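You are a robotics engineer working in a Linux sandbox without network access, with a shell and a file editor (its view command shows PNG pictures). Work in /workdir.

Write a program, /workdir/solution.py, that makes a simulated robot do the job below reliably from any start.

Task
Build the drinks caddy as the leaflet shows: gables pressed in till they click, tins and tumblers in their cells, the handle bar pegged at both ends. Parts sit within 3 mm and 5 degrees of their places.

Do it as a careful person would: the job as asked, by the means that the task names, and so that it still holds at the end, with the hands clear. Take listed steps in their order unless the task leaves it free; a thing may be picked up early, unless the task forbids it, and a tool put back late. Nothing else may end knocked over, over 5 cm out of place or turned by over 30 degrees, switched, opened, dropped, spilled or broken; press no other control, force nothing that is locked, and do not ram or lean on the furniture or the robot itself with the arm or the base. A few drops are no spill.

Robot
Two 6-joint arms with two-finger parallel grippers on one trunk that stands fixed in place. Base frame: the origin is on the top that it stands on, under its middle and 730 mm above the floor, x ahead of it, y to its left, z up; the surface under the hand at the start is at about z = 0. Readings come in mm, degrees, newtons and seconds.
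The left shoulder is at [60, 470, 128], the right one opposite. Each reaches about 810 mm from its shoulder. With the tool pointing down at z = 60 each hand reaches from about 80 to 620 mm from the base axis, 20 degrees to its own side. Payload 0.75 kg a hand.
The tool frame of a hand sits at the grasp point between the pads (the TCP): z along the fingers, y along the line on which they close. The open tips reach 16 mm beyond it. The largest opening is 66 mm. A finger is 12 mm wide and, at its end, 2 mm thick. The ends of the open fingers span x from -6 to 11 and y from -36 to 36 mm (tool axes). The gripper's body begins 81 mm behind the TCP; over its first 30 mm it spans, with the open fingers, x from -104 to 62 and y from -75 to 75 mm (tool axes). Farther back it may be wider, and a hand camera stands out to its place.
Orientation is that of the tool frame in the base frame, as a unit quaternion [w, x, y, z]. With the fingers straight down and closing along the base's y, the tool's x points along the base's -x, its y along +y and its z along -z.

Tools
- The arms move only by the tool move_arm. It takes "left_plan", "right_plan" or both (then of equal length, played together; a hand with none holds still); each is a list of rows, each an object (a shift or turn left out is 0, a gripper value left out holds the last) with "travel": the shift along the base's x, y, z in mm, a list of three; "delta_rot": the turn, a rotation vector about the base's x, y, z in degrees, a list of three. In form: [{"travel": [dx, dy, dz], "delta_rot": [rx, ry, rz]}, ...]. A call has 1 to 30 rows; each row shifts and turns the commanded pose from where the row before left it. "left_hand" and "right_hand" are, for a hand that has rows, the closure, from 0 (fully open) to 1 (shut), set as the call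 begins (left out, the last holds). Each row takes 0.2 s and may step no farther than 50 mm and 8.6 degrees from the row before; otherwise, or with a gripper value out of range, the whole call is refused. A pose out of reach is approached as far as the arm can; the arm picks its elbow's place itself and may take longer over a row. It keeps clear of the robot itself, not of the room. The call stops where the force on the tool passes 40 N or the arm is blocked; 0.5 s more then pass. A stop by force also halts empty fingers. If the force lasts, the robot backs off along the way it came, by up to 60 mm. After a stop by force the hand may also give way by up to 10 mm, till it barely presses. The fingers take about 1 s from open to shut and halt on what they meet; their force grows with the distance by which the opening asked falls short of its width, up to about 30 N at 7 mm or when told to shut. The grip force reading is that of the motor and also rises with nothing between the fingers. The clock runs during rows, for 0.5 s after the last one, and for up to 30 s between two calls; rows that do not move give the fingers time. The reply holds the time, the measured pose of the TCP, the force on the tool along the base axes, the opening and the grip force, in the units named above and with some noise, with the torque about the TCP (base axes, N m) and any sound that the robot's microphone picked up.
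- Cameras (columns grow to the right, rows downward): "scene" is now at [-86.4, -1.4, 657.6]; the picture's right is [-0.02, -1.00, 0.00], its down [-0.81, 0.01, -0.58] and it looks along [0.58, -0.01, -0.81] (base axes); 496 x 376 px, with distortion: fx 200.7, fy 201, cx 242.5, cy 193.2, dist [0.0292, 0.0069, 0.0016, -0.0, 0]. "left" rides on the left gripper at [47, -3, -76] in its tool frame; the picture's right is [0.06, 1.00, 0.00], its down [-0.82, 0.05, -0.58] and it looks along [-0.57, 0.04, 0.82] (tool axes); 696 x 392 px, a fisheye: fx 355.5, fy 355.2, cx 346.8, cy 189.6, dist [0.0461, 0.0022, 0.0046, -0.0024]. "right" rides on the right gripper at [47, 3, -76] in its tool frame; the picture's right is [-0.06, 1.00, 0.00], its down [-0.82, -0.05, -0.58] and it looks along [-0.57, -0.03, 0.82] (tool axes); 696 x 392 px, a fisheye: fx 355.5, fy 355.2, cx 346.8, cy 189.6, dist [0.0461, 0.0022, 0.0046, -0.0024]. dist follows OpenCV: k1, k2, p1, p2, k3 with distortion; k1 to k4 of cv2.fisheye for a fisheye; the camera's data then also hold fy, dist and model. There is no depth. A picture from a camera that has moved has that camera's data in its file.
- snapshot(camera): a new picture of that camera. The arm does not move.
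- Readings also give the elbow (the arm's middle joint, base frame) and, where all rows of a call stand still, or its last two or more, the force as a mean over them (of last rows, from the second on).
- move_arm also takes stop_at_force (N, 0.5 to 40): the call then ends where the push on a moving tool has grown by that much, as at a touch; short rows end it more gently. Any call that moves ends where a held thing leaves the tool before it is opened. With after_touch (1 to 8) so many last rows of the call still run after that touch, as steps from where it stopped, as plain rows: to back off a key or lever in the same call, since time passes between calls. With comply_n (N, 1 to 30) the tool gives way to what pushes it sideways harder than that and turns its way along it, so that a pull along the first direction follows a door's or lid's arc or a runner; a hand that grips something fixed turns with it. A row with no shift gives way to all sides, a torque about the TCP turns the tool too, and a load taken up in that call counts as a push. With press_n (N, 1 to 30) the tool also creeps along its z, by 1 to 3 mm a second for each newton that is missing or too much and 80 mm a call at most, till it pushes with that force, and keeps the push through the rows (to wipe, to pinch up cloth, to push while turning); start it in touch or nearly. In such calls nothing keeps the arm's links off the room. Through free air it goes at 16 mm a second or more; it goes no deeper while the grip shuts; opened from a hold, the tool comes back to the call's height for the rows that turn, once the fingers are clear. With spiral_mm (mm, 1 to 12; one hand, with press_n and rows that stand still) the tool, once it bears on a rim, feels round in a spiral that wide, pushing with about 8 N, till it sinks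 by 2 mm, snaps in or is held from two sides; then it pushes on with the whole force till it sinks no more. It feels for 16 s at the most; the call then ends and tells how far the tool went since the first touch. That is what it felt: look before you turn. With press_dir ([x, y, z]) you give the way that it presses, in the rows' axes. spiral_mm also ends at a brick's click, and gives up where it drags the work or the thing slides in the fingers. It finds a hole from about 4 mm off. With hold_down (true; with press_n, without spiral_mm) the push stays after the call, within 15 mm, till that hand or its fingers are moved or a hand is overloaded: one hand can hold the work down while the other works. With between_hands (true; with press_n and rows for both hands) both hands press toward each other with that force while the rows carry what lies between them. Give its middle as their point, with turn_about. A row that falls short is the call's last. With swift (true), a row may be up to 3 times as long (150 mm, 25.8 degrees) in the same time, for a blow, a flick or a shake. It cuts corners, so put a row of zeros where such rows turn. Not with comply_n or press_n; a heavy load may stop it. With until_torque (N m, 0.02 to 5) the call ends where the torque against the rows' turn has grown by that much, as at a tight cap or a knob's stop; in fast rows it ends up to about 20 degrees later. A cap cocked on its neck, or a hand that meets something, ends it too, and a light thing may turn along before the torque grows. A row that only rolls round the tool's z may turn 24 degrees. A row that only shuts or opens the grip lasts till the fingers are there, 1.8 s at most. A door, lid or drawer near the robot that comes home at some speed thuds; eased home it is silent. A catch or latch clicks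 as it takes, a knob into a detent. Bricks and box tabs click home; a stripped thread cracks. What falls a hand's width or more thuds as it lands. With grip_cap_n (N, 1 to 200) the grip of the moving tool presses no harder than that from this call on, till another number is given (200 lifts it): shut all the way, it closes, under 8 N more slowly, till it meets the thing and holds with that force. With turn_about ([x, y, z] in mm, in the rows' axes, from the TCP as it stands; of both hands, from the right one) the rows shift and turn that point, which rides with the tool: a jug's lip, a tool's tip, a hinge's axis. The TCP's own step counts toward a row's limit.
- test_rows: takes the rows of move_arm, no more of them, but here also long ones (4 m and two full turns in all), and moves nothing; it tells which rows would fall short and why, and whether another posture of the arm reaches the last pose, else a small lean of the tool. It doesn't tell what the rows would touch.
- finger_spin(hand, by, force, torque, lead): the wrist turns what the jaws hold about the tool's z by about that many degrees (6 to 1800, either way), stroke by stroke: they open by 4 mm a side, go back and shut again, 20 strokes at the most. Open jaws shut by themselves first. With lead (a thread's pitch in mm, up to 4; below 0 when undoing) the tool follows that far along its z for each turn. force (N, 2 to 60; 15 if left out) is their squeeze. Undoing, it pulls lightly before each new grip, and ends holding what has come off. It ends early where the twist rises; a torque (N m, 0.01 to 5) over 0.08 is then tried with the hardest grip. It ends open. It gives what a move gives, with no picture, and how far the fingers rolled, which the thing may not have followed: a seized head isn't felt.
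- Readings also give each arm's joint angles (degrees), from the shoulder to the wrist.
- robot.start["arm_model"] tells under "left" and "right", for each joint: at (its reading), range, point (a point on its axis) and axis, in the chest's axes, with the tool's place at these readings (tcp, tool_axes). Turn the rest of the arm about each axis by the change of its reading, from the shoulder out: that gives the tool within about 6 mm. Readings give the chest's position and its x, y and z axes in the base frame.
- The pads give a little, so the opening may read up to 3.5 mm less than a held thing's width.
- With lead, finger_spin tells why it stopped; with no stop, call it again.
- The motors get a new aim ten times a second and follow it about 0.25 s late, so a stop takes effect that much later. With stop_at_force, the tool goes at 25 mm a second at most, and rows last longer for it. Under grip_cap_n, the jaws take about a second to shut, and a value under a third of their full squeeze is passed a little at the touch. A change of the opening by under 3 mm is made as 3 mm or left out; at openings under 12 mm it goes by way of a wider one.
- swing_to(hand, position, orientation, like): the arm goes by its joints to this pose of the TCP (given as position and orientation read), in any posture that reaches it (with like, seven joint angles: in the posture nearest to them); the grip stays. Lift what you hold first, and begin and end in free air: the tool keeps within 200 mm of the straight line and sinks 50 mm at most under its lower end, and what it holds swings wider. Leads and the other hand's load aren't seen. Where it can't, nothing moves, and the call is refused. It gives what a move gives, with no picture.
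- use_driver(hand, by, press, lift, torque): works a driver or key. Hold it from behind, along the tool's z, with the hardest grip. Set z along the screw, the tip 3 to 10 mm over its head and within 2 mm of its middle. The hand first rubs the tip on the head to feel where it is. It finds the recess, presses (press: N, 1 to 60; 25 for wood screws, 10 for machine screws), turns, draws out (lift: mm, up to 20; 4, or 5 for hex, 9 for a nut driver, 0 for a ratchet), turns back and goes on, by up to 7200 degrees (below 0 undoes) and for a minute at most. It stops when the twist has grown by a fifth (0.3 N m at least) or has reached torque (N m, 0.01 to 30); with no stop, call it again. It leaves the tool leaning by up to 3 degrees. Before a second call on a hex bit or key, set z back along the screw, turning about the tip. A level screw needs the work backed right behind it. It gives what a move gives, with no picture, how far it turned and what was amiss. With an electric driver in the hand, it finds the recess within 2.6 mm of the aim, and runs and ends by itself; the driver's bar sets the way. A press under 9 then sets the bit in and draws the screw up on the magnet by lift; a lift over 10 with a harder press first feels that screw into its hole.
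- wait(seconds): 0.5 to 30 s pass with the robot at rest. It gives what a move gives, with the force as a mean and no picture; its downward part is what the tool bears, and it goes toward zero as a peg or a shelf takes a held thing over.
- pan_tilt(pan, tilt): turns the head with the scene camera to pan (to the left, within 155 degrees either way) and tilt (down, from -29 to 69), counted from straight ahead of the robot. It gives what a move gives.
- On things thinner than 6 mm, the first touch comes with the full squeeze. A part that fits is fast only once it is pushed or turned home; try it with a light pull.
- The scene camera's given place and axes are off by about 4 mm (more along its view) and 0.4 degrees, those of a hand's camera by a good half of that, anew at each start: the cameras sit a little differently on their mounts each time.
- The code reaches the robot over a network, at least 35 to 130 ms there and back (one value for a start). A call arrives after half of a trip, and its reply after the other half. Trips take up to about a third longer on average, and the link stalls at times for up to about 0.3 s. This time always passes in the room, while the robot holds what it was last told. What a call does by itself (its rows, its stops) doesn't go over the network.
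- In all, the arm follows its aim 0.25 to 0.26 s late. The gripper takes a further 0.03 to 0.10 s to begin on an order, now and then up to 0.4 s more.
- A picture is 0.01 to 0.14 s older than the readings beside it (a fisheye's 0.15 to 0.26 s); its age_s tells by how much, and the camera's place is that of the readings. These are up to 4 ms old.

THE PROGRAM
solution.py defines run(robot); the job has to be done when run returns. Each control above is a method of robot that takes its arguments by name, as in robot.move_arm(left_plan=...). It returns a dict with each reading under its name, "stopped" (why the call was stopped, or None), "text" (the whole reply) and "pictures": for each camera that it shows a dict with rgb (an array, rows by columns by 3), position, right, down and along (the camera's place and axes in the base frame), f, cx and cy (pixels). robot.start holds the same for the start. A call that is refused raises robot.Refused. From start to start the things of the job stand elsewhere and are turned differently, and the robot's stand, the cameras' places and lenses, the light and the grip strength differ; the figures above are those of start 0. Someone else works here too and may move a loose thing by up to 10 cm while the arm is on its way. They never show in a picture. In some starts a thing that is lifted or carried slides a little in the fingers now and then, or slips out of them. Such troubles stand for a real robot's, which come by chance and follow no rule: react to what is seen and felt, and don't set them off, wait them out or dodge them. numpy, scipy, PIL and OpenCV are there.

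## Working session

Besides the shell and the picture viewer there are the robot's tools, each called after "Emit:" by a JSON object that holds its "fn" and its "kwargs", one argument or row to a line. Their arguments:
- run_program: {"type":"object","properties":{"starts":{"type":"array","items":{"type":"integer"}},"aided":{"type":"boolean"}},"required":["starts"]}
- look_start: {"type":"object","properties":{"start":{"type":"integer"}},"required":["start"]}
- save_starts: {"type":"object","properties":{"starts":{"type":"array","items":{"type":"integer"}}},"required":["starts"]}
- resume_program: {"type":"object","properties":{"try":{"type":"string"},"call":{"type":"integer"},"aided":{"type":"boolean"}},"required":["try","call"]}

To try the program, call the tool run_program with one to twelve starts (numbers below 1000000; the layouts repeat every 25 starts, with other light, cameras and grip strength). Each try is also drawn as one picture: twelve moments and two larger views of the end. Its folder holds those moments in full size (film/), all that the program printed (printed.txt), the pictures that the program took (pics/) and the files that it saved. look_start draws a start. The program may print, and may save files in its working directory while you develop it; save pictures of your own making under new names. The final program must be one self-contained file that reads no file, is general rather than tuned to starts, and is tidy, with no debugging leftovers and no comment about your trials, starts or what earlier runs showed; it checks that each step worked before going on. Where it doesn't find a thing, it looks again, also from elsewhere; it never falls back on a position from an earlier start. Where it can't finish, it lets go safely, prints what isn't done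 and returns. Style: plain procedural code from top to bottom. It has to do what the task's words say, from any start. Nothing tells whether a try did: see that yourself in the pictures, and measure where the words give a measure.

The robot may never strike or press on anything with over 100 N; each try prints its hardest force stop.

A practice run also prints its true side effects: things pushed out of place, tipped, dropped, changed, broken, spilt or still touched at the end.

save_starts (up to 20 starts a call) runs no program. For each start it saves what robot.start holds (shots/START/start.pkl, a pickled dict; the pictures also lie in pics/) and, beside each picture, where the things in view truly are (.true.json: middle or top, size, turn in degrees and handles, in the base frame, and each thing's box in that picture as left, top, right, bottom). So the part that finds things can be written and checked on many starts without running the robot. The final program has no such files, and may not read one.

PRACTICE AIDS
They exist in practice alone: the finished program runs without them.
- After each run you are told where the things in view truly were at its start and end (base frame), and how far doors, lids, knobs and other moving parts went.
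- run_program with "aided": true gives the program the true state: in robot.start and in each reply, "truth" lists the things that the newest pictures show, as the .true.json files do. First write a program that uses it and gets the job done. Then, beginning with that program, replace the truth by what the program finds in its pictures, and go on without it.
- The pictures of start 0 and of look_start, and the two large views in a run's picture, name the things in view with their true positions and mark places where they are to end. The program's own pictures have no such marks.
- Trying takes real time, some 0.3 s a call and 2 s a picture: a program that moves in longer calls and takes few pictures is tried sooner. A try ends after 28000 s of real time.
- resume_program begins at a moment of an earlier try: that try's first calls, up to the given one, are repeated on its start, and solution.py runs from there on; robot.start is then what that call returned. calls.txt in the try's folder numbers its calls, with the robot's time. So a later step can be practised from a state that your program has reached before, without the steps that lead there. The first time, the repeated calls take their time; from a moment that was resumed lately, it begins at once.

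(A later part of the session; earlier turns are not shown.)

```bash
cd /workdir; ls -R runs/004_start0 | head -70; cut -c1-400 runs/004_start0/printed.txt | head -50; head -5 runs/004_start0/calls.txt | cut -c1-300; ls
```

```text
runs/004_start0:
calls.txt
film
film.png
pics
printed.txt
solution.py

runs/004_start0/film:
00_0s.png
01_6s.png
02_6s.png
03_11s.png
04_11s.png
05_19s.png
06_19s.png
07_25s.png
08_25s.png
09_30s.png
10_30s.png
11_31s.png

runs/004_start0/pics:
000_left.json
000_left.png
000_right.json
000_right.png
000_scene.json
000_scene.png
003_left.json
003_left.png
005_left.json
005_left.png
008_left.json
008_left.png
011_scene.json
011_scene.png
013_right.json
013_right.png
015_right.json
015_right.png
018_right.json
018_right.png
023_left.json
023_left.png
026_left.json
026_left.png
/workdir/runs/004_start0 ['Refused', 'start']
dict_keys(['stopped', 'text', 't', 'left_position', 'left_orientation', 'left_force', 'left_ft_torque', 'left_grip_width', 'left_gripper_force', 'left_joint angles', 'left_elbow', 'right_position', 'right_orientation', 'right_force', 'right_ft_torque', 'right_grip_width', 'right_gripper_force', 'right_joint angles', 'right_elbow', 'chest position', 'chest axes', 'head pan, tilt', 'truth', 'picture
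dict_keys(['position', 'right', 'down', 'along', 'f', 'cx', 'cy', 'fy', 'dist', 'model', 'age_s', 'rgb'])
right cmd [ 250. -330.  280.] got [253.8, -327.3, 283.7] [ 0.2 -0.1  0.2] None [5.1, 5.5, 5.0] 2.2 1.03 []
t: 2.2
left_position: [339.7, 102.3, 246.2]
left_orientation: [-0.004, 0.0, 1.0, 0.006]
left_force: [3.9, -3.2, 3.2]
left_ft_torque: [0.03, 0.13, -0.02]
left_grip_width: 66.0
left_gripper_force: 0.0
left_joint angles: [52.7, 22.9, 0.0, 54.6, 0.0, 103.3, 52.7]
left_elbow: [163.8, 333.1, 380.9]
right_position: [253.8, -327.3, 283.7]
right_orientation: [0.001, -0.002, 1.0, 0.002]
right_force: [5.1, 5.5, 5.0]
right_ft_torque: [0.08, -0.26, -0.02]
right_grip_width: 66.0
right_gripper_force: 0.0
right_joint angles: [36.2, -21.6, 0.0, 101.1, 0.2, 100.3, 36.0]
right_elbow: [16.1, -503.1, 428.9]
right joints allow a turn about the tool's z of: [140.0, -210.0]
chest position: [-0.2, 0.1, 128.1]
chest axes: [[1.0, 0.0, 0.0], [0.0, 1.0, 0.0], [0.0, 0.0, 1.0]]
head pan, tilt: [-1.1, 54.3]
dict_keys(['stopped', 'text', 't', 'left_position', 'left_orientation', 'left_force', 'left_ft_torque', 'left_grip_width', 'left_gripper_force', 'left_joint angles', 'left_elbow', 'right_position', 'right_orientation', 'right_force', 'right_ft_torque', 'right_grip_width', 'right_gripper_force', 'right_joint angles', 'right_elbow', "right joints allow a turn about the tool's z of", 'chest position'
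left cmd [380.  60. 260.] got [380.5, 58.5, 256.1] [ 0.3  0.8 -0.4] None [6.3, -9.2, 6.3] 3.5 0.66 []
snap left 0.6 None
taken dict_keys(['stopped', 'text', 'taken', 'truth', 'pictures'])
[{'name': 'caddy floor', 'centre': [196.0, 36.0, 6.0], 'size': [234.0, 166.0, 12.0], 'yaw': 177.0, 'tilt': 0, 'foot_top_z': [0.0, 12.0]}, {'name': 'divider', 'centre': [141.0, 242.0, 41.0], 'size': [6.0, 162.0, 61.0], 'yaw': -99.0, 'tilt': 0, 'foot_top_z': [10.0, 71.0]}, {'name': 'side rail', 'centre': [155.0, -209.0, 35.0], 'size': [230.0, 6.0, 50.0], 'yaw': -92.0, 'tilt': 0, 'foot_top_z': [10.0,
left cmd [450.  80. 230.] got [444.2, 82.2, 234.1] [-0.4 -0.1 -0.5] None [-4.4, 5.4, -2.1] 4.7 0.62 []
snap left 0.54 None
left cmd [470.  40. 150.] got [465.2, 42.2, 151.6] [-0.1 -0.2 -0.5] None [-12.5, 15.0, -5.5] 6.1 0.68 []
snap left 0.66 None
left cmd [400. 100. 280.] got [409.0, 92.0, 263.2] [-0.5 -3.7 -0.2] None [-4.5, 3.7, -1.8] 7.9 0.88 []
left cmd [250. 330. 300.] got [265.8, 317.3, 281.5] [-0.3 -3.2 -0.1] None [6.7, -5.7, 3.9] 10.6 1.27 []
snap scene 0.42 None
right cmd [ 250. -210.  200.] got [249.7, -215.3, 204.9] [0.1 0.1 0.1] None [-4.4, -7.5, -3.9] 12.2 0.76 []
snap right 0.68 None
right cmd [ 150. -210.  200.] got [153.6, -208.7, 201.6] [-0.4 -0.8 -0.1] None [4.1, 7.4, 2.6] 13.6 0.63 []
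snap right 0.55 None
right cmd [ 400. -230.  160.] got [395.5, -232.8, 162.9] [-1.8  1.6 -0.3] None [-8.4, -6.1, -2.4] 18.8 2.4 []
snap right 1.17 None
right cmd [ 300. -330.  280.] got [303.4, -328.5, 281.4] [0.1 1.9 0.5] None [6.2, 4.1, 3.5] 21.8 1.29 []
right cmd [ 250. -330.  280.] got [253.7, -328.5, 284.4] [0.6 0.1 0.5] None [6.1, 4.4, 5.0] 24.7 1.27 []
left cmd [150.  36. 200.] got [159.3, 31.3, 180.0] [-0.1 -4.2  0.5] None [-3.0, 11.9, -5.1] 27.5 1.36 []
snap left 0.6 None
left cmd [150.  90. 200.] got [158.8, 83.3, 179.1] [ 5.2 -0.5 -0.4] None [-1.5, 8.6, -4.3] 30.5 1.41 []
snap left 0.67 None
1 2.2 s move_arm
2 3.5 s move_arm
3 3.5 s snapshot
4 4.7 s move_arm
5 4.8 s snapshot
pics
runs
shots
solution.py
start0
tab.py
v
```

```bash
cd /workdir; python3 -c "
import cv2,numpy as np
P='runs/004_start0/pics/'
L=lambda n:cv2.imread(P+n+'.png')[::-1,::-1]
a=cv2.resize(L('005_left'),None,fx=2,fy=2,interpolation=cv2.INTER_CUBIC);b=cv2.resize(L('008_left'),None,fx=2,fy=2,interpolation=cv2.INTER_CUBIC)
cv2.imwrite('v/a.png',np.vstack([a,b]))
cv2.imwrite('v/b.png',np.vstack([np.hstack([L('013_right'),L('015_right')]),np.hstack([L('018_right'),L('023_left')]),np.hstack([L('026_left'),L('003_left')])]))
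"
```

```text
(no output)
```

View /workdir/v/a.png

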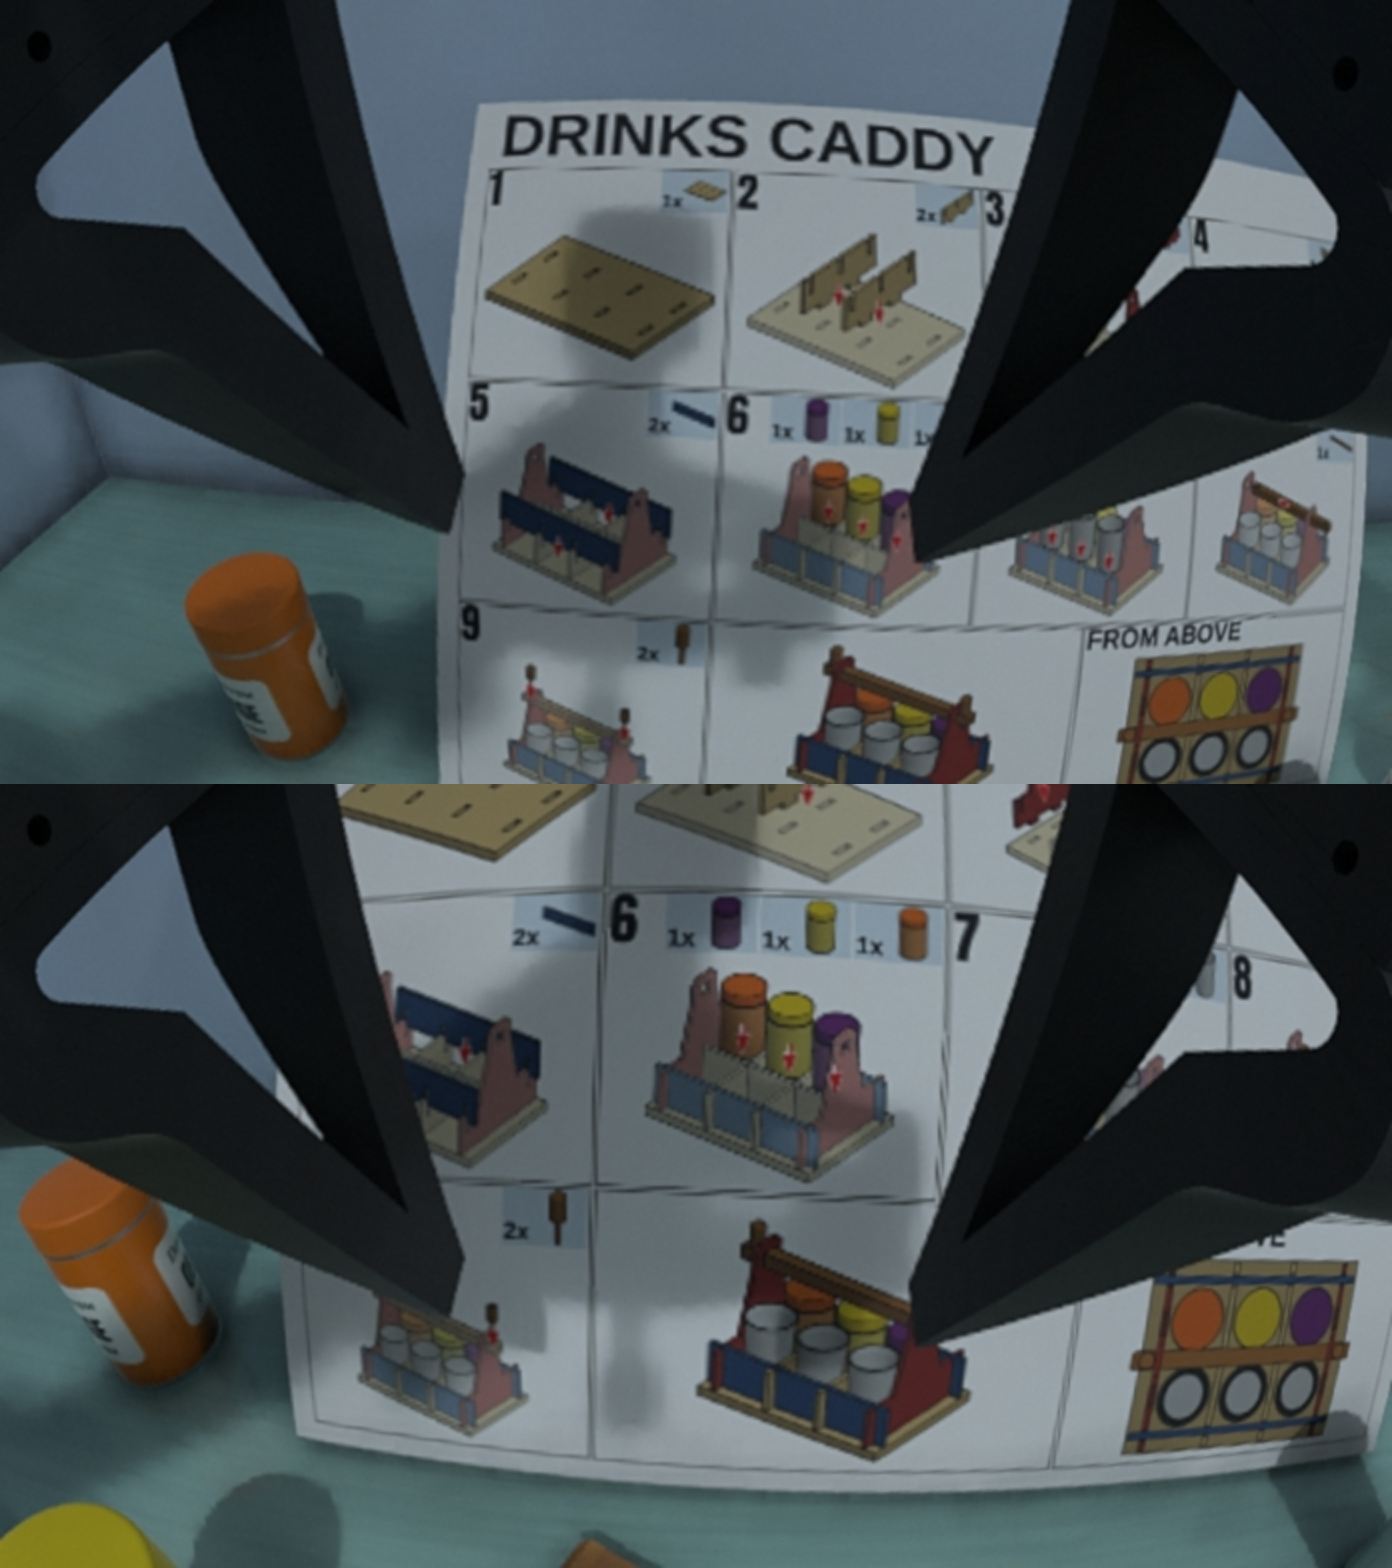

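View /workdir/v/b.png

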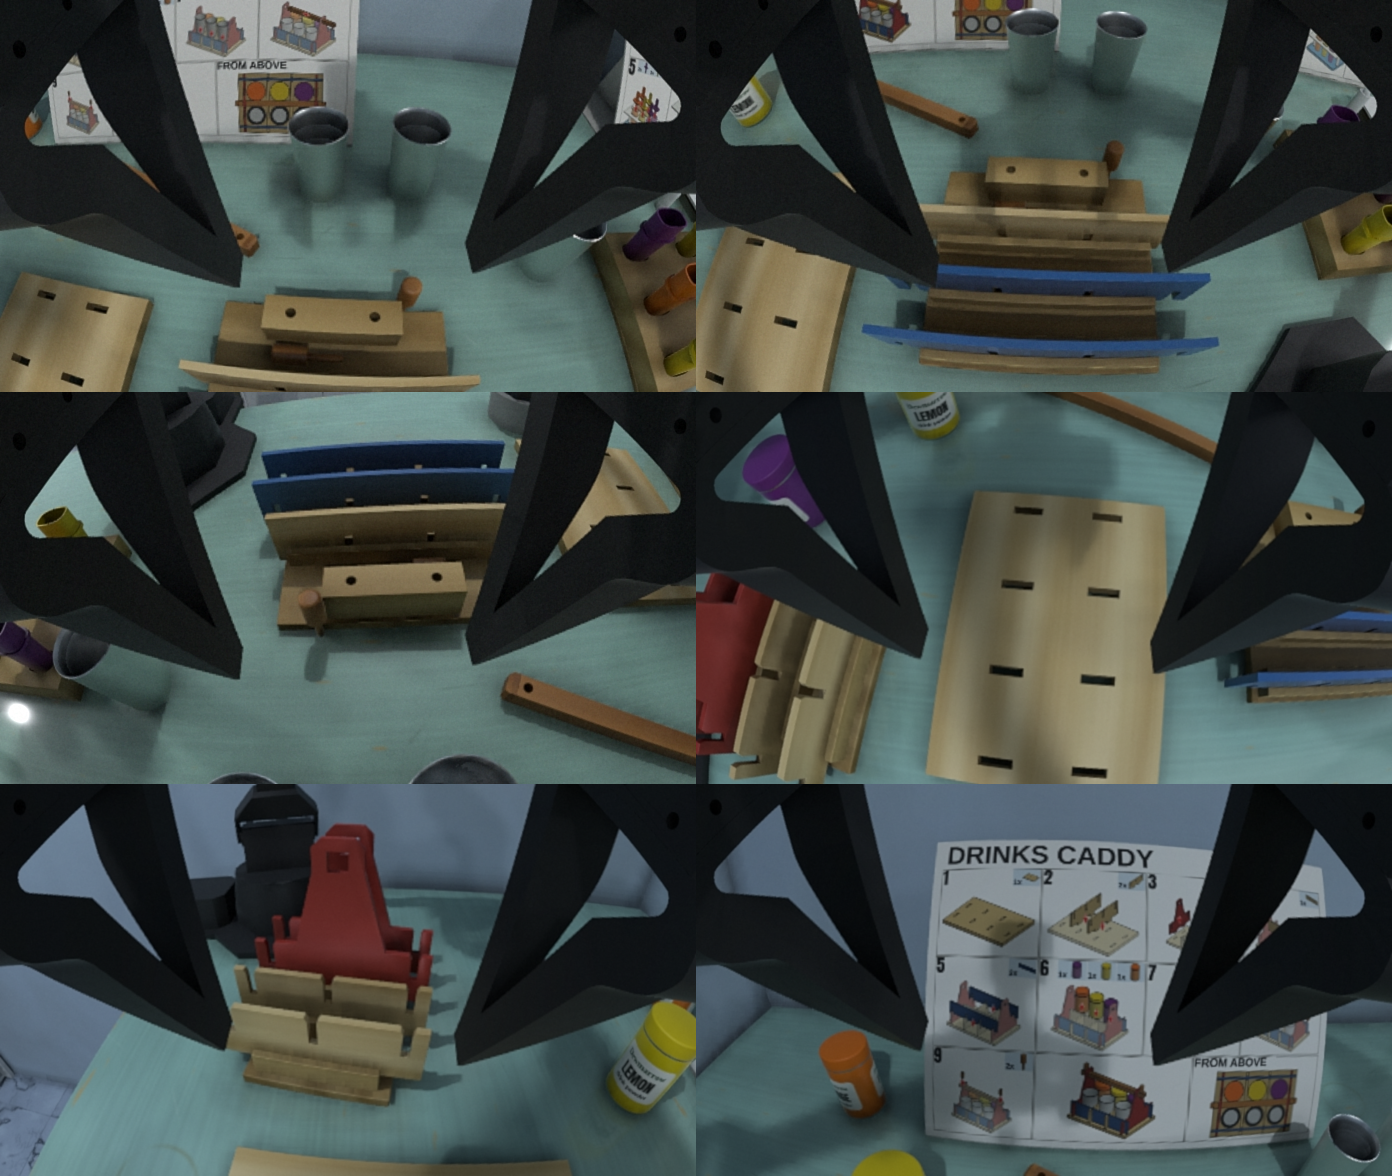

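View /workdir/runs/004_start0/film.png

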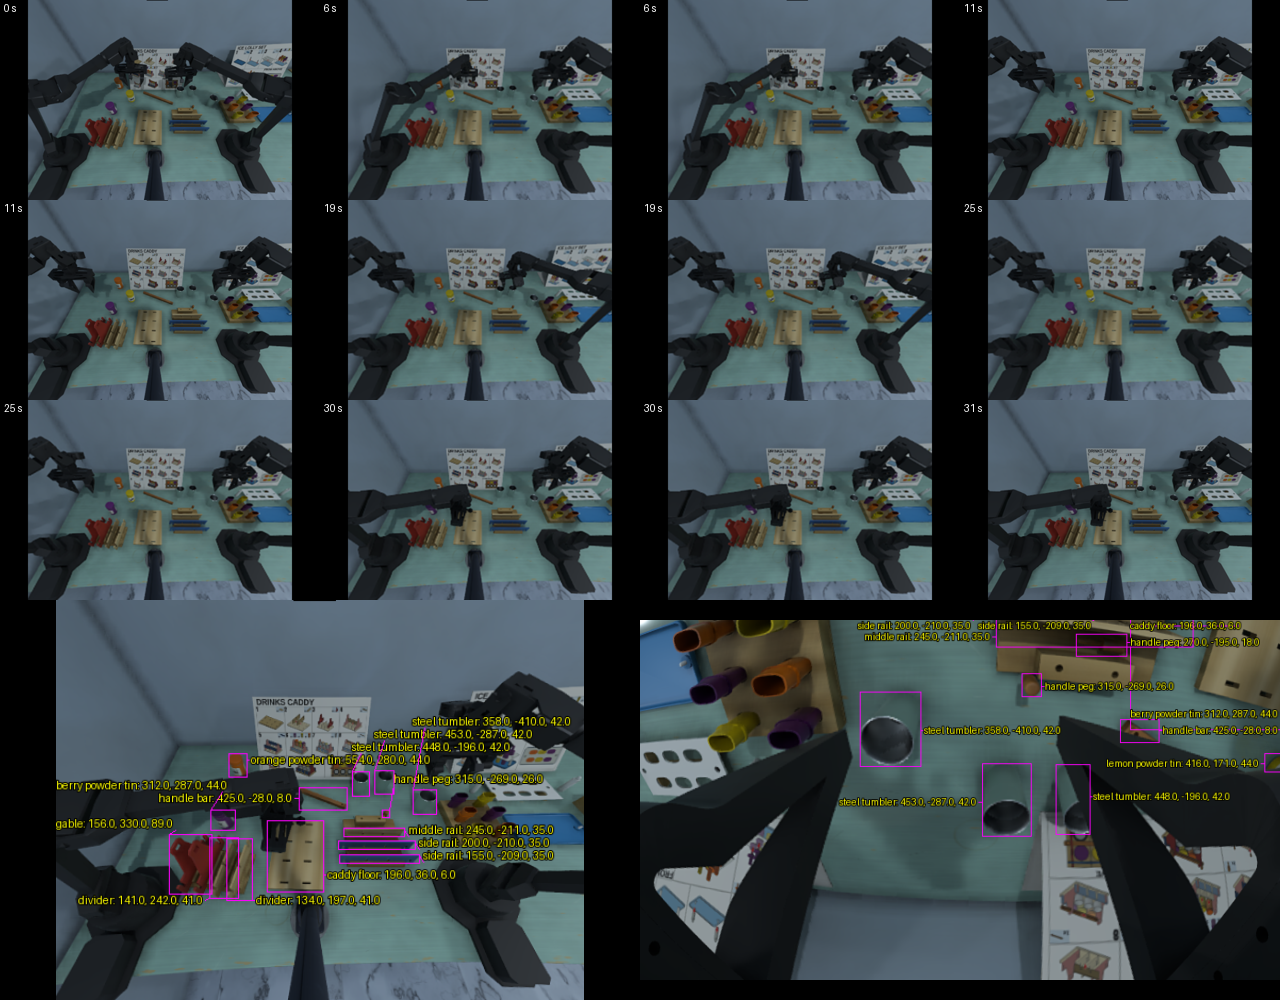

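```bash
cd /workdir; df -h . | tail -1; mkdir -p dev; cat > dev/kin.py <<'E'
import numpy as np
from scipy.spatial.transform import Rotation as Ro
def Rq(q): return Ro.from_quat([q[1],q[2],q[3],q[0]]).as_matrix()
def quat(R):
    q=Ro.from_matrix(R).as_quat(); return [float(q[3]),float(q[0]),float(q[1]),float(q[2])]
DOWN=np.diag([-1.,1,-1])
def rot(ax,d): return Ro.from_euler(ax,d,degrees=True).as_matrix()
def rv(R): return Ro.from_matrix(R).as_rotvec(degrees=True)
def Rv(v): return Ro.from_rotvec(v,degrees=True).as_matrix()
def pose(R=np.eye(3),p=(0,0,0)):
    T=np.eye(4);T[:3,:3]=R;T[:3,3]=p;return T
inv=np.linalg.inv
SH={'left':np.array([60,470,128.]),'right':np.array([60,-470,128.])}
# q: azimuth, shoulder, elbow, forearm roll, wrist pitch, tool roll
def frames(h,q):
    T=pose(rot('z',q[0]),SH[h]); out=[(T[:3,3],T[:3,2])]
    T=T@pose(rot('y',q[1])); out.append((T[:3,3],T[:3,1]))
    T=T@pose(rot('y',q[2]),[59.55,0,300]); out.append((T[:3,3],T[:3,1]))
    T=T@pose(rot('z',q[3]),[0,0,0]); out.append((T[:3,3],T[:3,2]))
    T=T@pose(rot('y',q[4]),[0,0,300]); out.append((T[:3,3],T[:3,1]))
    T=T@pose(rot('z',q[5])); out.append((T[:3,3],T[:3,2]))
    return T@pose(p=[0,0,199.8]),out
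def fk(h,q): return frames(h,q)[0]
def jac(h,q):
    T,o=frames(h,q)
    return np.array([np.r_[np.cross(a,T[:3,3]-p)*np.pi/180,a] for p,a in o]).T
def qread(h,r):
    j=np.array(r[h+'_joint angles'])[[0,1,3,4,5,6]]
    return j*([-1,1,1,-1,1,-1] if h=='left' else 1)
def Tread(h,r): return pose(Rq(r[h+'_orientation']),r[h+'_position'])
def ik(h,T,q):
    q=np.array(q,float)
    for i in range(30):
        F=fk(h,q); e=np.r_[T[:3,3]-F[:3,3],rv(T[:3,:3]@F[:3,:3].T)]
        if np.abs(e).max()<1e-4: break
        d=np.linalg.solve(jac(h,q),e); q+=d*min(1,20/np.abs(d).max())
    return q
def reach(h,T): return np.linalg.norm(T[:3,3]-199.8*T[:3,2]-SH[h])
E
cat > dev/exp.py <<'E'
import pickle,time,cv2
from kin import *
class Log:
    def __init__(s,robot):
        s.r=robot; s.f=open('log.pkl','wb'); s.start=robot.start; s.last=robot.start; s.Refused=robot.Refused
        s.put('start',{},robot.start)
    def put(s,n,k,r):
        r=dict(r); r['pictures']={c:dict(p,rgb=cv2.imencode('.png',p['rgb'],[cv2.IMWRITE_PNG_COMPRESSION,1])[1]) for c,p in r.get('pictures',{}).items()}
        pickle.dump((n,k,r),s.f); s.f.flush()
    def note(s,**k): s.put('note',k,{})
    def __getattr__(s,n):
        def f(**k):
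            r=getattr(s.r,n)(**k); s.put(n,k,r)
            if 'left_position' in r: s.last=r
            return r
        return f
def load(run):
    f=open(f'{run}/log.pkl','rb'); out=[]
    while True:
        try: n,k,r=pickle.load(f)
        except (EOFError,pickle.UnpicklingError): return out
        for p in r['pictures'].values(): p['rgb']=cv2.imdecode(p['rgb'],1)
        out.append((n,k,r))
class Ex:
    def __init__(s,robot):
        s.r=Log(robot); s.cmd={h:Tread(h,robot.start) for h in SH}
    def go(s,h,p,R=None,still=0,step=30,quiet=False,**k):
        p=np.array(p,float)
        if R is None: R=s.cmd[h][:3,:3]
        if reach(h,pose(R,p))>598: print('OUT OF REACH',h,p); return s.r.last
        while True:
            p0,R0=s.cmd[h][:3,3],s.cmd[h][:3,:3]; d=p-p0; v=rv(R@R0.T)
            n=int(max(1,np.ceil(np.linalg.norm(d)/step),np.ceil(np.linalg.norm(v)/8)))
            m=min(n,30-still)
            rows=[{'travel':list(map(float,d/n)),'delta_rot':list(map(float,v/n))}]*m+[{}]*still
            r=s.r.move_arm(**{h+'_plan':rows},**k)
            s.cmd[h]=pose(Rv(v*m/n)@R0,p0+d*m/n)
            s.r.note(h=h,cmd=s.cmd[h])
            if m==n or r['stopped']: break
        if not quiet: print(h,'cmd',np.round(p,1),'err',np.round(np.array(r[h+'_position'])-p,1),np.round(rv(Rq(r[h+'_orientation'])@R.T),1),r['stopped'],r[h+'_force'],r[h+'_grip_width'],r['t'])
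        return r
    def grip(s,h,c,n=4,**k):
        r=s.r.move_arm(**{h+'_plan':[{}]*n,h+'_hand':c},**k); print(h,'grip',c,r[h+'_grip_width'],r[h+'_gripper_force'],r[h+'_force'],r[h+'_position']); return r
    def snap(s,c): return s.r.snapshot(camera=c)
    def truth(s,name,r=None): return [t for t in (r or s.r.start)['truth'] if t['name']==name]
def lookat(h,target,dist,yaw,tilt,roll=0):
    """tool pose whose camera looks at target; tilt: extra pitch of the tool away from the camera side"""
    R=rot('z',yaw)@rot('y',-tilt)@rot('x',roll)@DOWN
    al=R@np.array([-0.45,0,0.89]); c=np.array(target)-dist*al
    return c-R@np.array([47,0,-76.]),R
E
python3 - <<'E'
import sys,pickle; sys.path.insert(0,'/workdir/dev')
from kin import *
for s in range(6):
    d=pickle.load(open(f'/workdir/shots/{s}/start.pkl','rb'))
    for h in SH:
        q=np.array(d['arm_model'][h]['at'])[[0,1,3,4,5,6]]*([-1,1,1,-1,1,-1] if h=='left' else 1)
        T=fk(h,q); U=Tread(h,d); print(h,np.round(T[:3,3]-U[:3,3],2),np.round(rv(T[:3,:3]@U[:3,:3].T),2), d['pictures'][h]['f'],d['pictures'][h]['dist'])
        P=d['pictures'][h]; C=pose(np.array([P['right'],P['down'],P['along']]).T,P['position']); X=inv(T)@C; print('    ',np.round(X[:3,3],1),np.round(X[:3,2],3),np.round(X[:3,0],3),P['rgb'].shape,d['pictures']['scene']['rgb'].shape,d['pictures']['scene']['f'],d['pictures']['scene']['position'])
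E
cat > solution.py <<'E'
import sys; sys.path.insert(0,'/workdir/dev')
from exp import *
def run(robot):
    e=Ex(robot); rng=np.random.default_rng(1)
    F=np.array(e.truth('caddy floor')[0]['centre'])
    home={'left':[280,380,290],'right':[280,-380,290]}
    for h in SH: e.go(h,home[h],DOWN,quiet=True)
    for h in SH:
        sg=1 if h=='left' else -1
        n=0
        while n<20:
            p,R=lookat(h,F+rng.normal(0,15,3)*[1,1,0],rng.uniform(220,330),-sg*rng.uniform(-30,130),rng.uniform(-30,20),rng.uniform(-15,15))
            if reach(h,pose(R,p))>585 or p[2]<130 or p[0]<130 or p[1]*sg>170: continue
            n+=1
            e.go(h,p,R,still=2,quiet=True); e.snap(h)
        e.go(h,[250,sg*60,170],rot('z',-sg*50)@DOWN,quiet=True)
        if h=='left':
          for ax in range(3):
            for d in [2]*6+[-2]*8+[1]*3:
                e.go(h,e.cmd[h][:3,3]+d*np.eye(3)[ax],quiet=True)
        e.go(h,[250,sg*150,250],DOWN,quiet=True)
        e.go(h,home[h],DOWN,quiet=True)
    e.snap('scene')
E
```

```text
/dev/vda        252G  1.5G   80G   2% /
left [-0.1  -0.03 -0.24] [ 0.04  0.08 -0.02] 355.5 [ 0.0461  0.0022  0.0046 -0.0024]
     [ 47.   -2.2 -76.1] [-0.573  0.034  0.819] [0.059 0.998 0.   ] (392, 696, 3) (376, 496, 3) 200.7 [-86.4  -1.4 657.6]
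right [-0.18 -0.11  0.06] [-0.05  0.04  0.  ] 355.5 [ 0.0461  0.0022  0.0046 -0.0024]
     [ 47.3   3.2 -74.9] [-0.573 -0.036  0.819] [-0.062  0.998  0.   ] (392, 696, 3) (376, 496, 3) 200.7 [-86.4  -1.4 657.6]
left [ 0.05  0.01 -0.2 ] [ 0.02  0.03 -0.08] 355.5 [ 0.0461  0.0022  0.0046 -0.0024]
     [ 47.6  -2.6 -76.2] [-0.575  0.034  0.818] [0.059 0.998 0.001] (392, 696, 3) (376, 496, 3) 193.5 [-84.   -4.3 660.8]
right [ 0.04 -0.05 -0.1 ] [0.02 0.1  0.1 ] 355.5 [ 0.0461  0.0022  0.0046 -0.0024]
     [ 47.3   2.6 -74.7] [-0.575 -0.036  0.817] [-0.062  0.998  0.   ] (392, 696, 3) (376, 496, 3) 193.5 [-84.   -4.3 660.8]
left [-0.12 -0.08  0.04] [ 0.06  0.06 -0.03] 355.5 [ 0.0461  0.0022  0.0046 -0.0024]
     [ 46.4  -2.8 -76. ] [-0.574  0.036  0.818] [ 0.061  0.998 -0.   ] (392, 696, 3) (376, 496, 3) 258.0 [-90.2   8.9 653.8]
right [-0.08 -0.17 -0.27] [ 0.02  0.09 -0.04] 355.5 [ 0.0461  0.0022  0.0046 -0.0024]
     [ 46.6   3.4 -74.7] [-0.574 -0.034  0.818] [-0.06   0.998 -0.   ] (392, 696, 3) (376, 496, 3) 258.0 [-90.2   8.9 653.8]
left [ 0.18 -0.04 -0.02] [ 0.    0.09 -0.08] 355.5 [ 0.0461  0.0022  0.0046 -0.0024]
     [ 47.8  -2.4 -76.1] [-0.574  0.035  0.818] [0.062 0.998 0.001] (392, 696, 3) (376, 496, 3) 253.3 [-97.3  24.4 650.5]
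right [-0.12 -0.07  0.03] [0.02 0.09 0.03] 355.5 [ 0.0461  0.0022  0.0046 -0.0024]
     [ 47.3   2.9 -75. ] [-0.574 -0.034  0.818] [-0.059  0.998  0.001] (392, 696, 3) (376, 496, 3) 253.3 [-97.3  24.4 650.5]
left [-0.03 -0.05 -0.05] [-0.01  0.08  0.01] 355.5 [ 0.0461  0.0022  0.0046 -0.0024]
     [ 47.3  -2.2 -75.9] [-0.575  0.036  0.818] [0.063 0.998 0.001] (392, 696, 3) (376, 496, 3) 223.7 [-91.2   2.9 652.2]
right [-0.06  0.05  0.04] [-0.04  0.09  0.07] 355.5 [ 0.0461  0.0022  0.0046 -0.0024]
     [ 47.3   2.9 -74.9] [-0.575 -0.034  0.818] [-0.059  0.998  0.   ] (392, 696, 3) (376, 496, 3) 223.7 [-91.2   2.9 652.2]
left [-0.19  0.03 -0.21] [ 0.06  0.02 -0.1 ] 355.5 [ 0.0461  0.0022  0.0046 -0.0024]
     [ 46.7  -2.1 -76.2] [-0.575  0.034  0.817] [0.06  0.998 0.   ] (392, 696, 3) (376, 496, 3) 199.6 [-95.4   6.6 648.2]
right [-0.11 -0.15 -0.17] [ 0.   -0.05  0.05] 355.5 [ 0.0461  0.0022  0.0046 -0.0024]
     [ 47.   3. -75.] [-0.575 -0.035  0.818] [-0.061  0.998 -0.   ] (392, 696, 3) (376, 496, 3) 199.6 [-95.4   6.6 648.2]
```

Emit:
{"fn": "run_program", "kwargs": {
  "starts": [2,4],
  "aided": true
}}

```text
start 2: the program ran to its end; ended at 151 s after 140 calls; force stops 0; side effects: none; picture: runs/005_start2/film.png
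truly, at the start (base frame, mm): caddy floor middle [283.0, 25.0, 6.0], turned -92.0 degrees; divider middle [329.0, 314.0, 41.0], turned -96.0 degrees; side rail middle [202.0, -231.0, 35.0], turned -93.0 degrees; handle peg middle [372.0, -210.0, 26.0], turned -68.0 degrees; divider middle [325.0, 269.0, 41.0], turned -96.0 degrees; side rail middle [247.0, -233.0, 35.0], turned -93.0 degrees; handle peg middle [340.0, -268.0, 40.0], turned 87.0 degrees; middle rail middle [292.0, -236.0, 35.0], turned -93.0 degrees; handle bar middle [407.0, 47.0, 8.0], turned -89.0 degrees; orange powder tin middle [509.0, 313.0, 44.0], turned -83.0 degrees; steel tumbler middle [484.0, -56.0, 42.0], turned 22.0 degrees; lemon powder tin middle [469.0, 234.0, 44.0], turned -17.0 degrees; steel tumbler middle [429.0, -144.0, 42.0], turned 75.0 degrees; berry powder tin middle [544.0, 400.0, 44.0], turned 131.0 degrees; steel tumbler middle [566.0, -322.0, 42.0], turned 78.0 degrees; gable middle [338.0, 403.0, 89.0], turned -96.0 degrees
truly, at the end (base frame, mm): caddy floor middle [283.0, 25.0, 6.0], turned -92.0 degrees; divider middle [329.0, 314.0, 41.0], turned -96.0 degrees; side rail middle [202.0, -231.0, 35.0], turned -93.0 degrees; handle peg middle [372.0, -210.0, 26.0], turned -68.0 degrees; divider middle [325.0, 269.0, 41.0], turned -96.0 degrees; side rail middle [247.0, -233.0, 35.0], turned -93.0 degrees; handle peg middle [340.0, -268.0, 40.0], turned 87.0 degrees; middle rail middle [292.0, -236.0, 35.0], turned -93.0 degrees; handle bar middle [407.0, 47.0, 8.0], turned -89.0 degrees; orange powder tin middle [509.0, 313.0, 44.0], turned -83.0 degrees; steel tumbler middle [484.0, -56.0, 42.0], turned 22.0 degrees; lemon powder tin middle [469.0, 234.0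, 44.0], turned -17.0 degrees; steel tumbler middle [429.0, -144.0, 42.0], turned 75.0 degrees; berry powder tin middle [544.0, 400.0, 44.0], turned 131.0 degrees; steel tumbler middle [566.0, -322.0, 42.0], turned 78.0 degrees; gable middle [338.0, 403.0, 89.0], turned -96.0 degrees

start 4: the program ran to its end; ended at 167 s after 140 calls; force stops 0; side effects: none; picture: runs/005_start4/film.png
truly, at the start (base frame, mm): caddy floor middle [259.0, 29.0, 6.0], turned 92.0 degrees; divider middle [233.0, 284.0, 41.0], turned -109.0 degrees; side rail middle [176.0, -250.0, 35.0], turned -69.0 degrees; handle peg middle [261.0, -150.0, 18.0], turned 9.0 degrees; divider middle [218.0, 241.0, 41.0], turned -109.0 degrees; side rail middle [217.0, -233.0, 35.0], turned -69.0 degrees; handle peg middle [289.0, -206.0, 40.0], turned 167.0 degrees; middle rail middle [259.0, -217.0, 35.0], turned -69.0 degrees; handle bar middle [415.0, 70.0, 8.0], turned -70.0 degrees; orange powder tin middle [401.0, 252.0, 44.0], turned 42.0 degrees; steel tumbler middle [423.0, -167.0, 42.0], turned -59.0 degrees; lemon powder tin middle [484.0, 267.0, 44.0], turned 179.0 degrees; steel tumbler middle [444.0, -256.0, 42.0], turned 145.0 degrees; berry powder tin middle [442.0, 484.0, 44.0], turned 121.0 degrees; steel tumbler middle [430.0, -388.0, 42.0], turned 12.0 degrees; gable middle [262.0, 369.0, 89.0], turned -109.0 degrees
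truly, at the end (base frame, mm): caddy floor middle [259.0, 29.0, 6.0], turned 92.0 degrees; divider middle [233.0, 284.0, 41.0], turned -109.0 degrees; side rail middle [176.0, -250.0, 35.0], turned -69.0 degrees; handle peg middle [261.0, -150.0, 18.0], turned 9.0 degrees; divider middle [218.0, 241.0, 41.0], turned -109.0 degrees; side rail middle [217.0, -233.0, 35.0], turned -69.0 degrees; handle peg middle [289.0, -206.0, 40.0], turned 167.0 degrees; middle rail middle [259.0, -217.0, 35.0], turned -69.0 degrees; handle bar middle [415.0, 70.0, 8.0], turned -70.0 degrees; orange powder tin middle [401.0, 252.0, 44.0], turned 42.0 degrees; steel tumbler middle [423.0, -167.0, 42.0], turned -59.0 degrees; lemon powder tin middle [484.0, 267.0, 44.0], turned 179.0 degrees; steel tumbler middle [444.0, -256.0, 42.0], turned 145.0 degrees; berry powder tin middle [442.0, 484.0, 44.0], turned 121.0 degrees; steel tumbler middle [430.0, -388.0, 42.0], turned 12.0 degrees; gable middle [262.0, 369.0, 89.0], turned -109.0 degrees
```

```bash
cd /workdir; ls runs dev; ls -la runs/005_start2 runs/005_start4 | head -30; cat runs/005_start2/printed.txt | head; python3 - <<'E'
import sys; sys.path.insert(0,'/workdir/dev')
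from exp import *
L=load('runs/005_start2')
ims=[]
for n,k,r in L:
    if n=='snapshot' and k['camera']!='scene': ims.append(cv2.resize(r['pictures'][k['camera']]['rgb'][::-1,::-1,::-1],None,fx=.5,fy=.5,interpolation=cv2.INTER_AREA))
cv2.imwrite('v/a.png',np.vstack([np.hstack(ims[i*4:i*4+4]) for i in (0,1,5,6)]))
prev=None
for i,(n,k,r) in enumerate(L):
    if n=='move_arm' and 'left_plan' in k and len(k['left_plan'])==1 and abs(np.linalg.norm(k['left_plan'][0].get('travel',[0,0,0])))<2.1:
        c=L[i+1][1]['cmd']; T=Tread('left',r); qc=ik('left',c,qread('left',r))
        print(np.round(k['left_plan'][0]['travel']),r['left_position'],np.round(T[:3,3]-c[:3,3],1),np.round(qread('left',r)-qc,2),r['left_force'])
E
```

```text
dev:
__pycache__
exp.py
kin.py

runs:
002_start1
004_start0
005_start2
005_start4
runs/005_start2:
total 17572
drwxr-xr-x 4 agent agent     4096 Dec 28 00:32 .
drwxr-xr-x 6 agent agent     4096 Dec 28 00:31 ..
-rw-r--r-- 1 agent agent     2733 Jan  1  1970 calls.txt
drwxr-xr-x 2 agent agent     4096 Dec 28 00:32 film
-rw-r--r-- 1 agent agent  1265586 Jan  1  1970 film.png
-rw-r--r-- 1 agent agent 16702420 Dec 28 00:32 log.pkl
drwxr-xr-x 2 agent agent     4096 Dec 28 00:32 pics
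-rw-r--r-- 1 agent agent        0 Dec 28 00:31 printed.txt
-rw-r--r-- 1 agent agent      996 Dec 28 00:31 solution.py

runs/005_start4:
total 17476
drwxr-xr-x 4 agent agent     4096 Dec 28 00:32 .
drwxr-xr-x 6 agent agent     4096 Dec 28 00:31 ..
-rw-r--r-- 1 agent agent     2743 Jan  1  1970 calls.txt
drwxr-xr-x 2 agent agent     4096 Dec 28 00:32 film
-rw-r--r-- 1 agent agent  1249845 Jan  1  1970 film.png
-rw-r--r-- 1 agent agent 16613392 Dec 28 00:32 log.pkl
drwxr-xr-x 2 agent agent     4096 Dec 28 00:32 pics
-rw-r--r-- 1 agent agent        0 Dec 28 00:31 printed.txt
-rw-r--r-- 1 agent agent      996 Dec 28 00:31 solution.py
[2. 0. 0.] [248.6, 60.0, 172.9] [-3.4  0.   2.9] [-0.29 -0.52  0.18 -0.1   0.14 -0.09] [-4.7, 11.5, -4.9]
[2. 0. 0.] [250.3, 59.6, 173.2] [-3.7 -0.4  3.2] [-0.42 -0.39  0.05 -0.2   0.15 -0.12] [-5.3, 10.9, -4.8]
[2. 0. 0.] [252.7, 60.3, 173.5] [-3.3  0.3  3.5] [-0.25 -0.47  0.12 -0.2   0.25 -0.05] [-5.7, 11.7, -5.6]
[2. 0. 0.] [254.2, 59.6, 173.1] [-3.8 -0.4  3.1] [-0.38 -0.45  0.19 -0.2   0.16 -0.18] [-6.6, 12.2, -4.4]
[2. 0. 0.] [256.6, 60.5, 173.6] [-3.4  0.5  3.6] [-0.3  -0.64  0.27 -0.2   0.16 -0.1 ] [-6.9, 11.3, -4.6]
[2. 0. 0.] [259.2, 59.7, 173.0] [-2.8 -0.3  3. ] [-0.23 -0.42  0.05 -0.2   0.17 -0.03] [-6.6, 12.0, -4.6]
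[-2.  0.  0.] [259.3, 59.7, 173.0] [-0.7 -0.3  3. ] [-0.   -0.24 -0.33 -0.2   0.26  0.2 ] [-3.0, 5.7, -1.8]
[-2.  0.  0.] [258.8, 59.4, 173.0] [ 0.8 -0.6  3. ] [ 0.12  0.05 -0.61 -0.2   0.36  0.32] [-2.1, 4.1, -2.2]
[-2.  0.  0.] [256.4, 58.4, 172.9] [ 0.4 -1.6  2.9] [ 0.05  0.23 -0.88 -0.2   0.45  0.25] [2.3, -4.4, 3.8]
[-2.  0.  0.] [255.0, 58.3, 172.1] [ 1.  -1.7  2.1] [ 0.08  0.41 -0.95 -0.2   0.55  0.28] [3.9, -4.9, 5.0]
[-2.  0.  0.] [253.0, 57.9, 171.5] [ 1.  -2.1  1.5] [ 0.01  0.58 -1.12 -0.2   0.64  0.21] [3.4, -5.9, 4.1]
[-2.  0.  0.] [250.8, 57.6, 170.1] [ 0.8 -2.4  0.1] [ 0.04  0.76 -1.09 -0.2   0.73  0.24] [4.0, -7.5, 3.2]
[-2.  0.  0.] [248.8, 57.7, 168.0] [ 0.8 -2.3 -2. ] [ 0.07  0.93 -0.95 -0.2   0.62  0.17] [3.7, -8.9, 3.2]
[-2.  0.  0.] [246.8, 57.9, 166.6] [ 0.8 -2.1 -3.4] [-0.    1.1  -0.91 -0.2   0.6   0.2 ] [5.0, -9.6, 3.4]
[1. 0. 0.] [246.7, 58.0, 166.6] [-0.3 -2.  -3.4] [-0.12  0.92 -0.78 -0.2   0.56  0.08] [4.0, -7.5, 3.3]
[1. 0. 0.] [246.7, 58.0, 166.6] [-1.3 -2.  -3.4] [-0.23  0.83 -0.55 -0.2   0.52 -0.03] [1.8, -5.1, 0.3]
[1. 0. 0.] [246.7, 58.1, 166.6] [-2.3 -1.9 -3.4] [-0.35  0.75 -0.42 -0.2   0.47 -0.15] [-0.8, 1.2, -2.0]
[0. 2. 0.] [247.8, 58.6, 166.4] [-1.2 -3.4 -3.6] [-0.26  1.12 -0.98 -0.2   0.66 -0.06] [2.7, -8.2, 2.4]
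[0. 2. 0.] [248.1, 60.4, 164.2] [-0.9 -3.6 -5.8] [-0.16  1.49 -1.04 -0.2   0.65  0.04] [5.0, -11.9, 2.7]
[0. 2. 0.] [248.0, 62.1, 160.8] [-1.  -3.9 -9.2] [-0.27  1.86 -0.99 -0.2   0.63  0.03] [5.5, -12.7, 1.8]
[0. 2. 0.] [248.2, 64.2, 161.0] [-0.8 -3.8 -9. ] [-0.18  1.93 -1.14 -0.2   0.71  0.02] [6.2, -12.8, 3.1]
[0. 2. 0.] [247.5, 65.9, 160.3] [-1.5 -4.1 -9.7] [-0.29  1.9  -0.89 -0.2   0.59 -0.09] [5.5, -13.3, 2.7]
[0. 2. 0.] [247.9, 67.8, 160.8] [-1.1 -4.2 -9.2] [-0.3   1.86 -1.03 -0.2   0.66 -0.  ] [6.0, -13.2, 2.2]
[ 0. -2.  0.] [247.9, 67.9, 160.9] [-1.1 -2.1 -9.1] [-0.19  1.5  -0.49 -0.2   0.49  0.11] [0.8, -3.3, -2.9]
[ 0. -2.  0.] [248.0, 67.2, 162.2] [-1.  -0.8 -7.8] [-0.08  1.13 -0.14 -0.2   0.31  0.22] [-1.9, 3.8, -5.4]
[ 0. -2.  0.] [248.4, 66.2, 164.6] [-0.6  0.2 -5.4] [ 0.03  0.76  0.01 -0.2   0.23  0.23] [-2.4, 5.5, -5.7]
[ 0. -2.  0.] [248.7, 64.6, 167.0] [-0.3  0.6 -3. ] [ 0.04  0.39 -0.04 -0.2   0.25  0.24] [-3.1, 7.8, -6.0]
[ 0. -2.  0.] [248.4, 62.7, 170.1] [-0.6  0.7  0.1] [ 0.04  0.02  0.02 -0.2   0.26  0.24] [-4.4, 9.6, -4.4]
[ 0. -2.  0.] [248.1, 61.1, 172.3] [-0.9  1.1  2.3] [ 0.05 -0.35  0.08 -0.2   0.17  0.25] [-4.4, 11.3, -4.4]
[ 0. -2.  0.] [248.4, 59.2, 173.5] [-0.6  1.2  3.5] [ 0.06 -0.53  0.05 -0.2   0.18  0.26] [-4.8, 12.1, -4.2]
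[ 0. -2.  0.] [248.6, 57.3, 173.0] [-0.4  1.3  3. ] [ 0.16 -0.51  0.23 -0.2   0.08  0.26] [-5.2, 12.1, -5.0]
[0. 1. 0.] [248.6, 56.8, 173.4] [-0.4 -0.2  3.4] [ 0.01 -0.22 -0.36 -0.2   0.28  0.21] [-2.8, 6.9, -1.3]
[0. 1. 0.] [248.5, 56.7, 173.3] [-0.5 -1.3  3.3] [-0.04 -0.03 -0.65 -0.2   0.38  0.16] [-0.7, 2.5, 0.1]
[0. 1. 0.] [248.4, 56.7, 173.2] [-0.6 -2.3  3.2] [-0.1   0.16 -0.93 -0.2   0.48  0.1 ] [0.7, -3.7, 2.2]
[0. 0. 2.] [248.2, 57.1, 173.1] [-0.8 -1.9  1.1] [-0.1   0.19 -0.5  -0.2   0.21  0.1 ] [-0.4, 1.2, -1.0]
[0. 0. 2.] [247.8, 58.4, 173.1] [-1.2 -0.6 -0.9] [-0.1   0.22 -0.26 -0.2   0.24  0.1 ] [-3.7, 8.1, -4.1]
[0. 0. 2.] [247.7, 58.5, 174.7] [-1.3 -0.5 -1.3] [-0.1   0.24 -0.21 -0.2   0.27  0.1 ] [-3.6, 8.3, -5.6]
[0. 0. 2.] [247.5, 58.4, 176.2] [-1.5 -0.6 -1.8] [-0.1   0.26 -0.16 -0.2   0.2   0.1 ] [-4.9, 9.0, -4.9]
[0. 0. 2.] [247.5, 58.6, 178.1] [-1.5 -0.4 -1.9] [-0.1   0.28 -0.11 -0.2   0.33  0.1 ] [-3.9, 7.7, -5.5]
[0. 0. 2.] [247.3, 58.7, 180.0] [-1.7 -0.3 -2. ] [-0.1   0.3  -0.15 -0.2   0.35  0.1 ] [-4.3, 7.9, -6.1]
[ 0.  0. -2.] [247.4, 58.5, 180.1] [-1.6 -0.5  0.1] [-0.1   0.28 -0.51 -0.2   0.63  0.1 ] [-0.1, -0.1, -0.2]
[ 0.  0. -2.] [248.2, 57.2, 180.1] [-0.8 -1.8  2.1] [-0.1   0.26 -0.86 -0.2   0.7   0.1 ] [0.5, -2.7, 2.3]
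[ 0.  0. -2.] [248.4, 57.1, 178.5] [-0.6 -1.9  2.5] [-0.1   0.34 -0.91 -0.2   0.67  0.1 ] [2.8, -6.1, 4.3]
[ 0.  0. -2.] [248.2, 56.8, 177.1] [-0.8 -2.2  3.1] [-0.1   0.32 -0.96 -0.2   0.64  0.1 ] [2.2, -5.9, 4.2]
[ 0.  0. -2.] [248.4, 56.7, 175.8] [-0.6 -2.3  3.8] [-0.1   0.29 -1.1  -0.2   0.71  0.1 ] [2.3, -4.3, 4.4]
[ 0.  0. -2.] [248.6, 56.4, 174.3] [-0.4 -2.6  4.3] [-0.1   0.26 -1.13 -0.2   0.78  0.1 ] [1.1, -5.5, 4.3]
[ 0.  0. -2.] [248.5, 56.6, 172.0] [-0.5 -2.4  4. ] [-0.1   0.22 -1.07 -0.2   0.64  0.1 ] [2.3, -4.9, 4.7]
[ 0.  0. -2.] [248.4, 56.6, 170.7] [-0.6 -2.4  4.7] [-0.1   0.19 -1.1  -0.2   0.71  0.1 ] [2.0, -5.0, 5.1]
[0. 0. 1.] [248.6, 56.6, 170.0] [-0.4 -2.4  3. ] [-0.1   0.21 -0.83 -0.2   0.43  0.1 ] [1.6, -1.7, 2.1]
[0. 0. 1.] [248.6, 56.7, 169.9] [-0.4 -2.3  1.9] [-0.1   0.22 -0.67 -0.2   0.24  0.1 ] [-1.0, 0.0, 1.0]
[0. 0. 1.] [248.5, 57.1, 169.8] [-0.5 -1.9  0.8] [-0.1   0.24 -0.5  -0.2   0.16  0.1 ] [-2.1, 1.5, -0.7]
```

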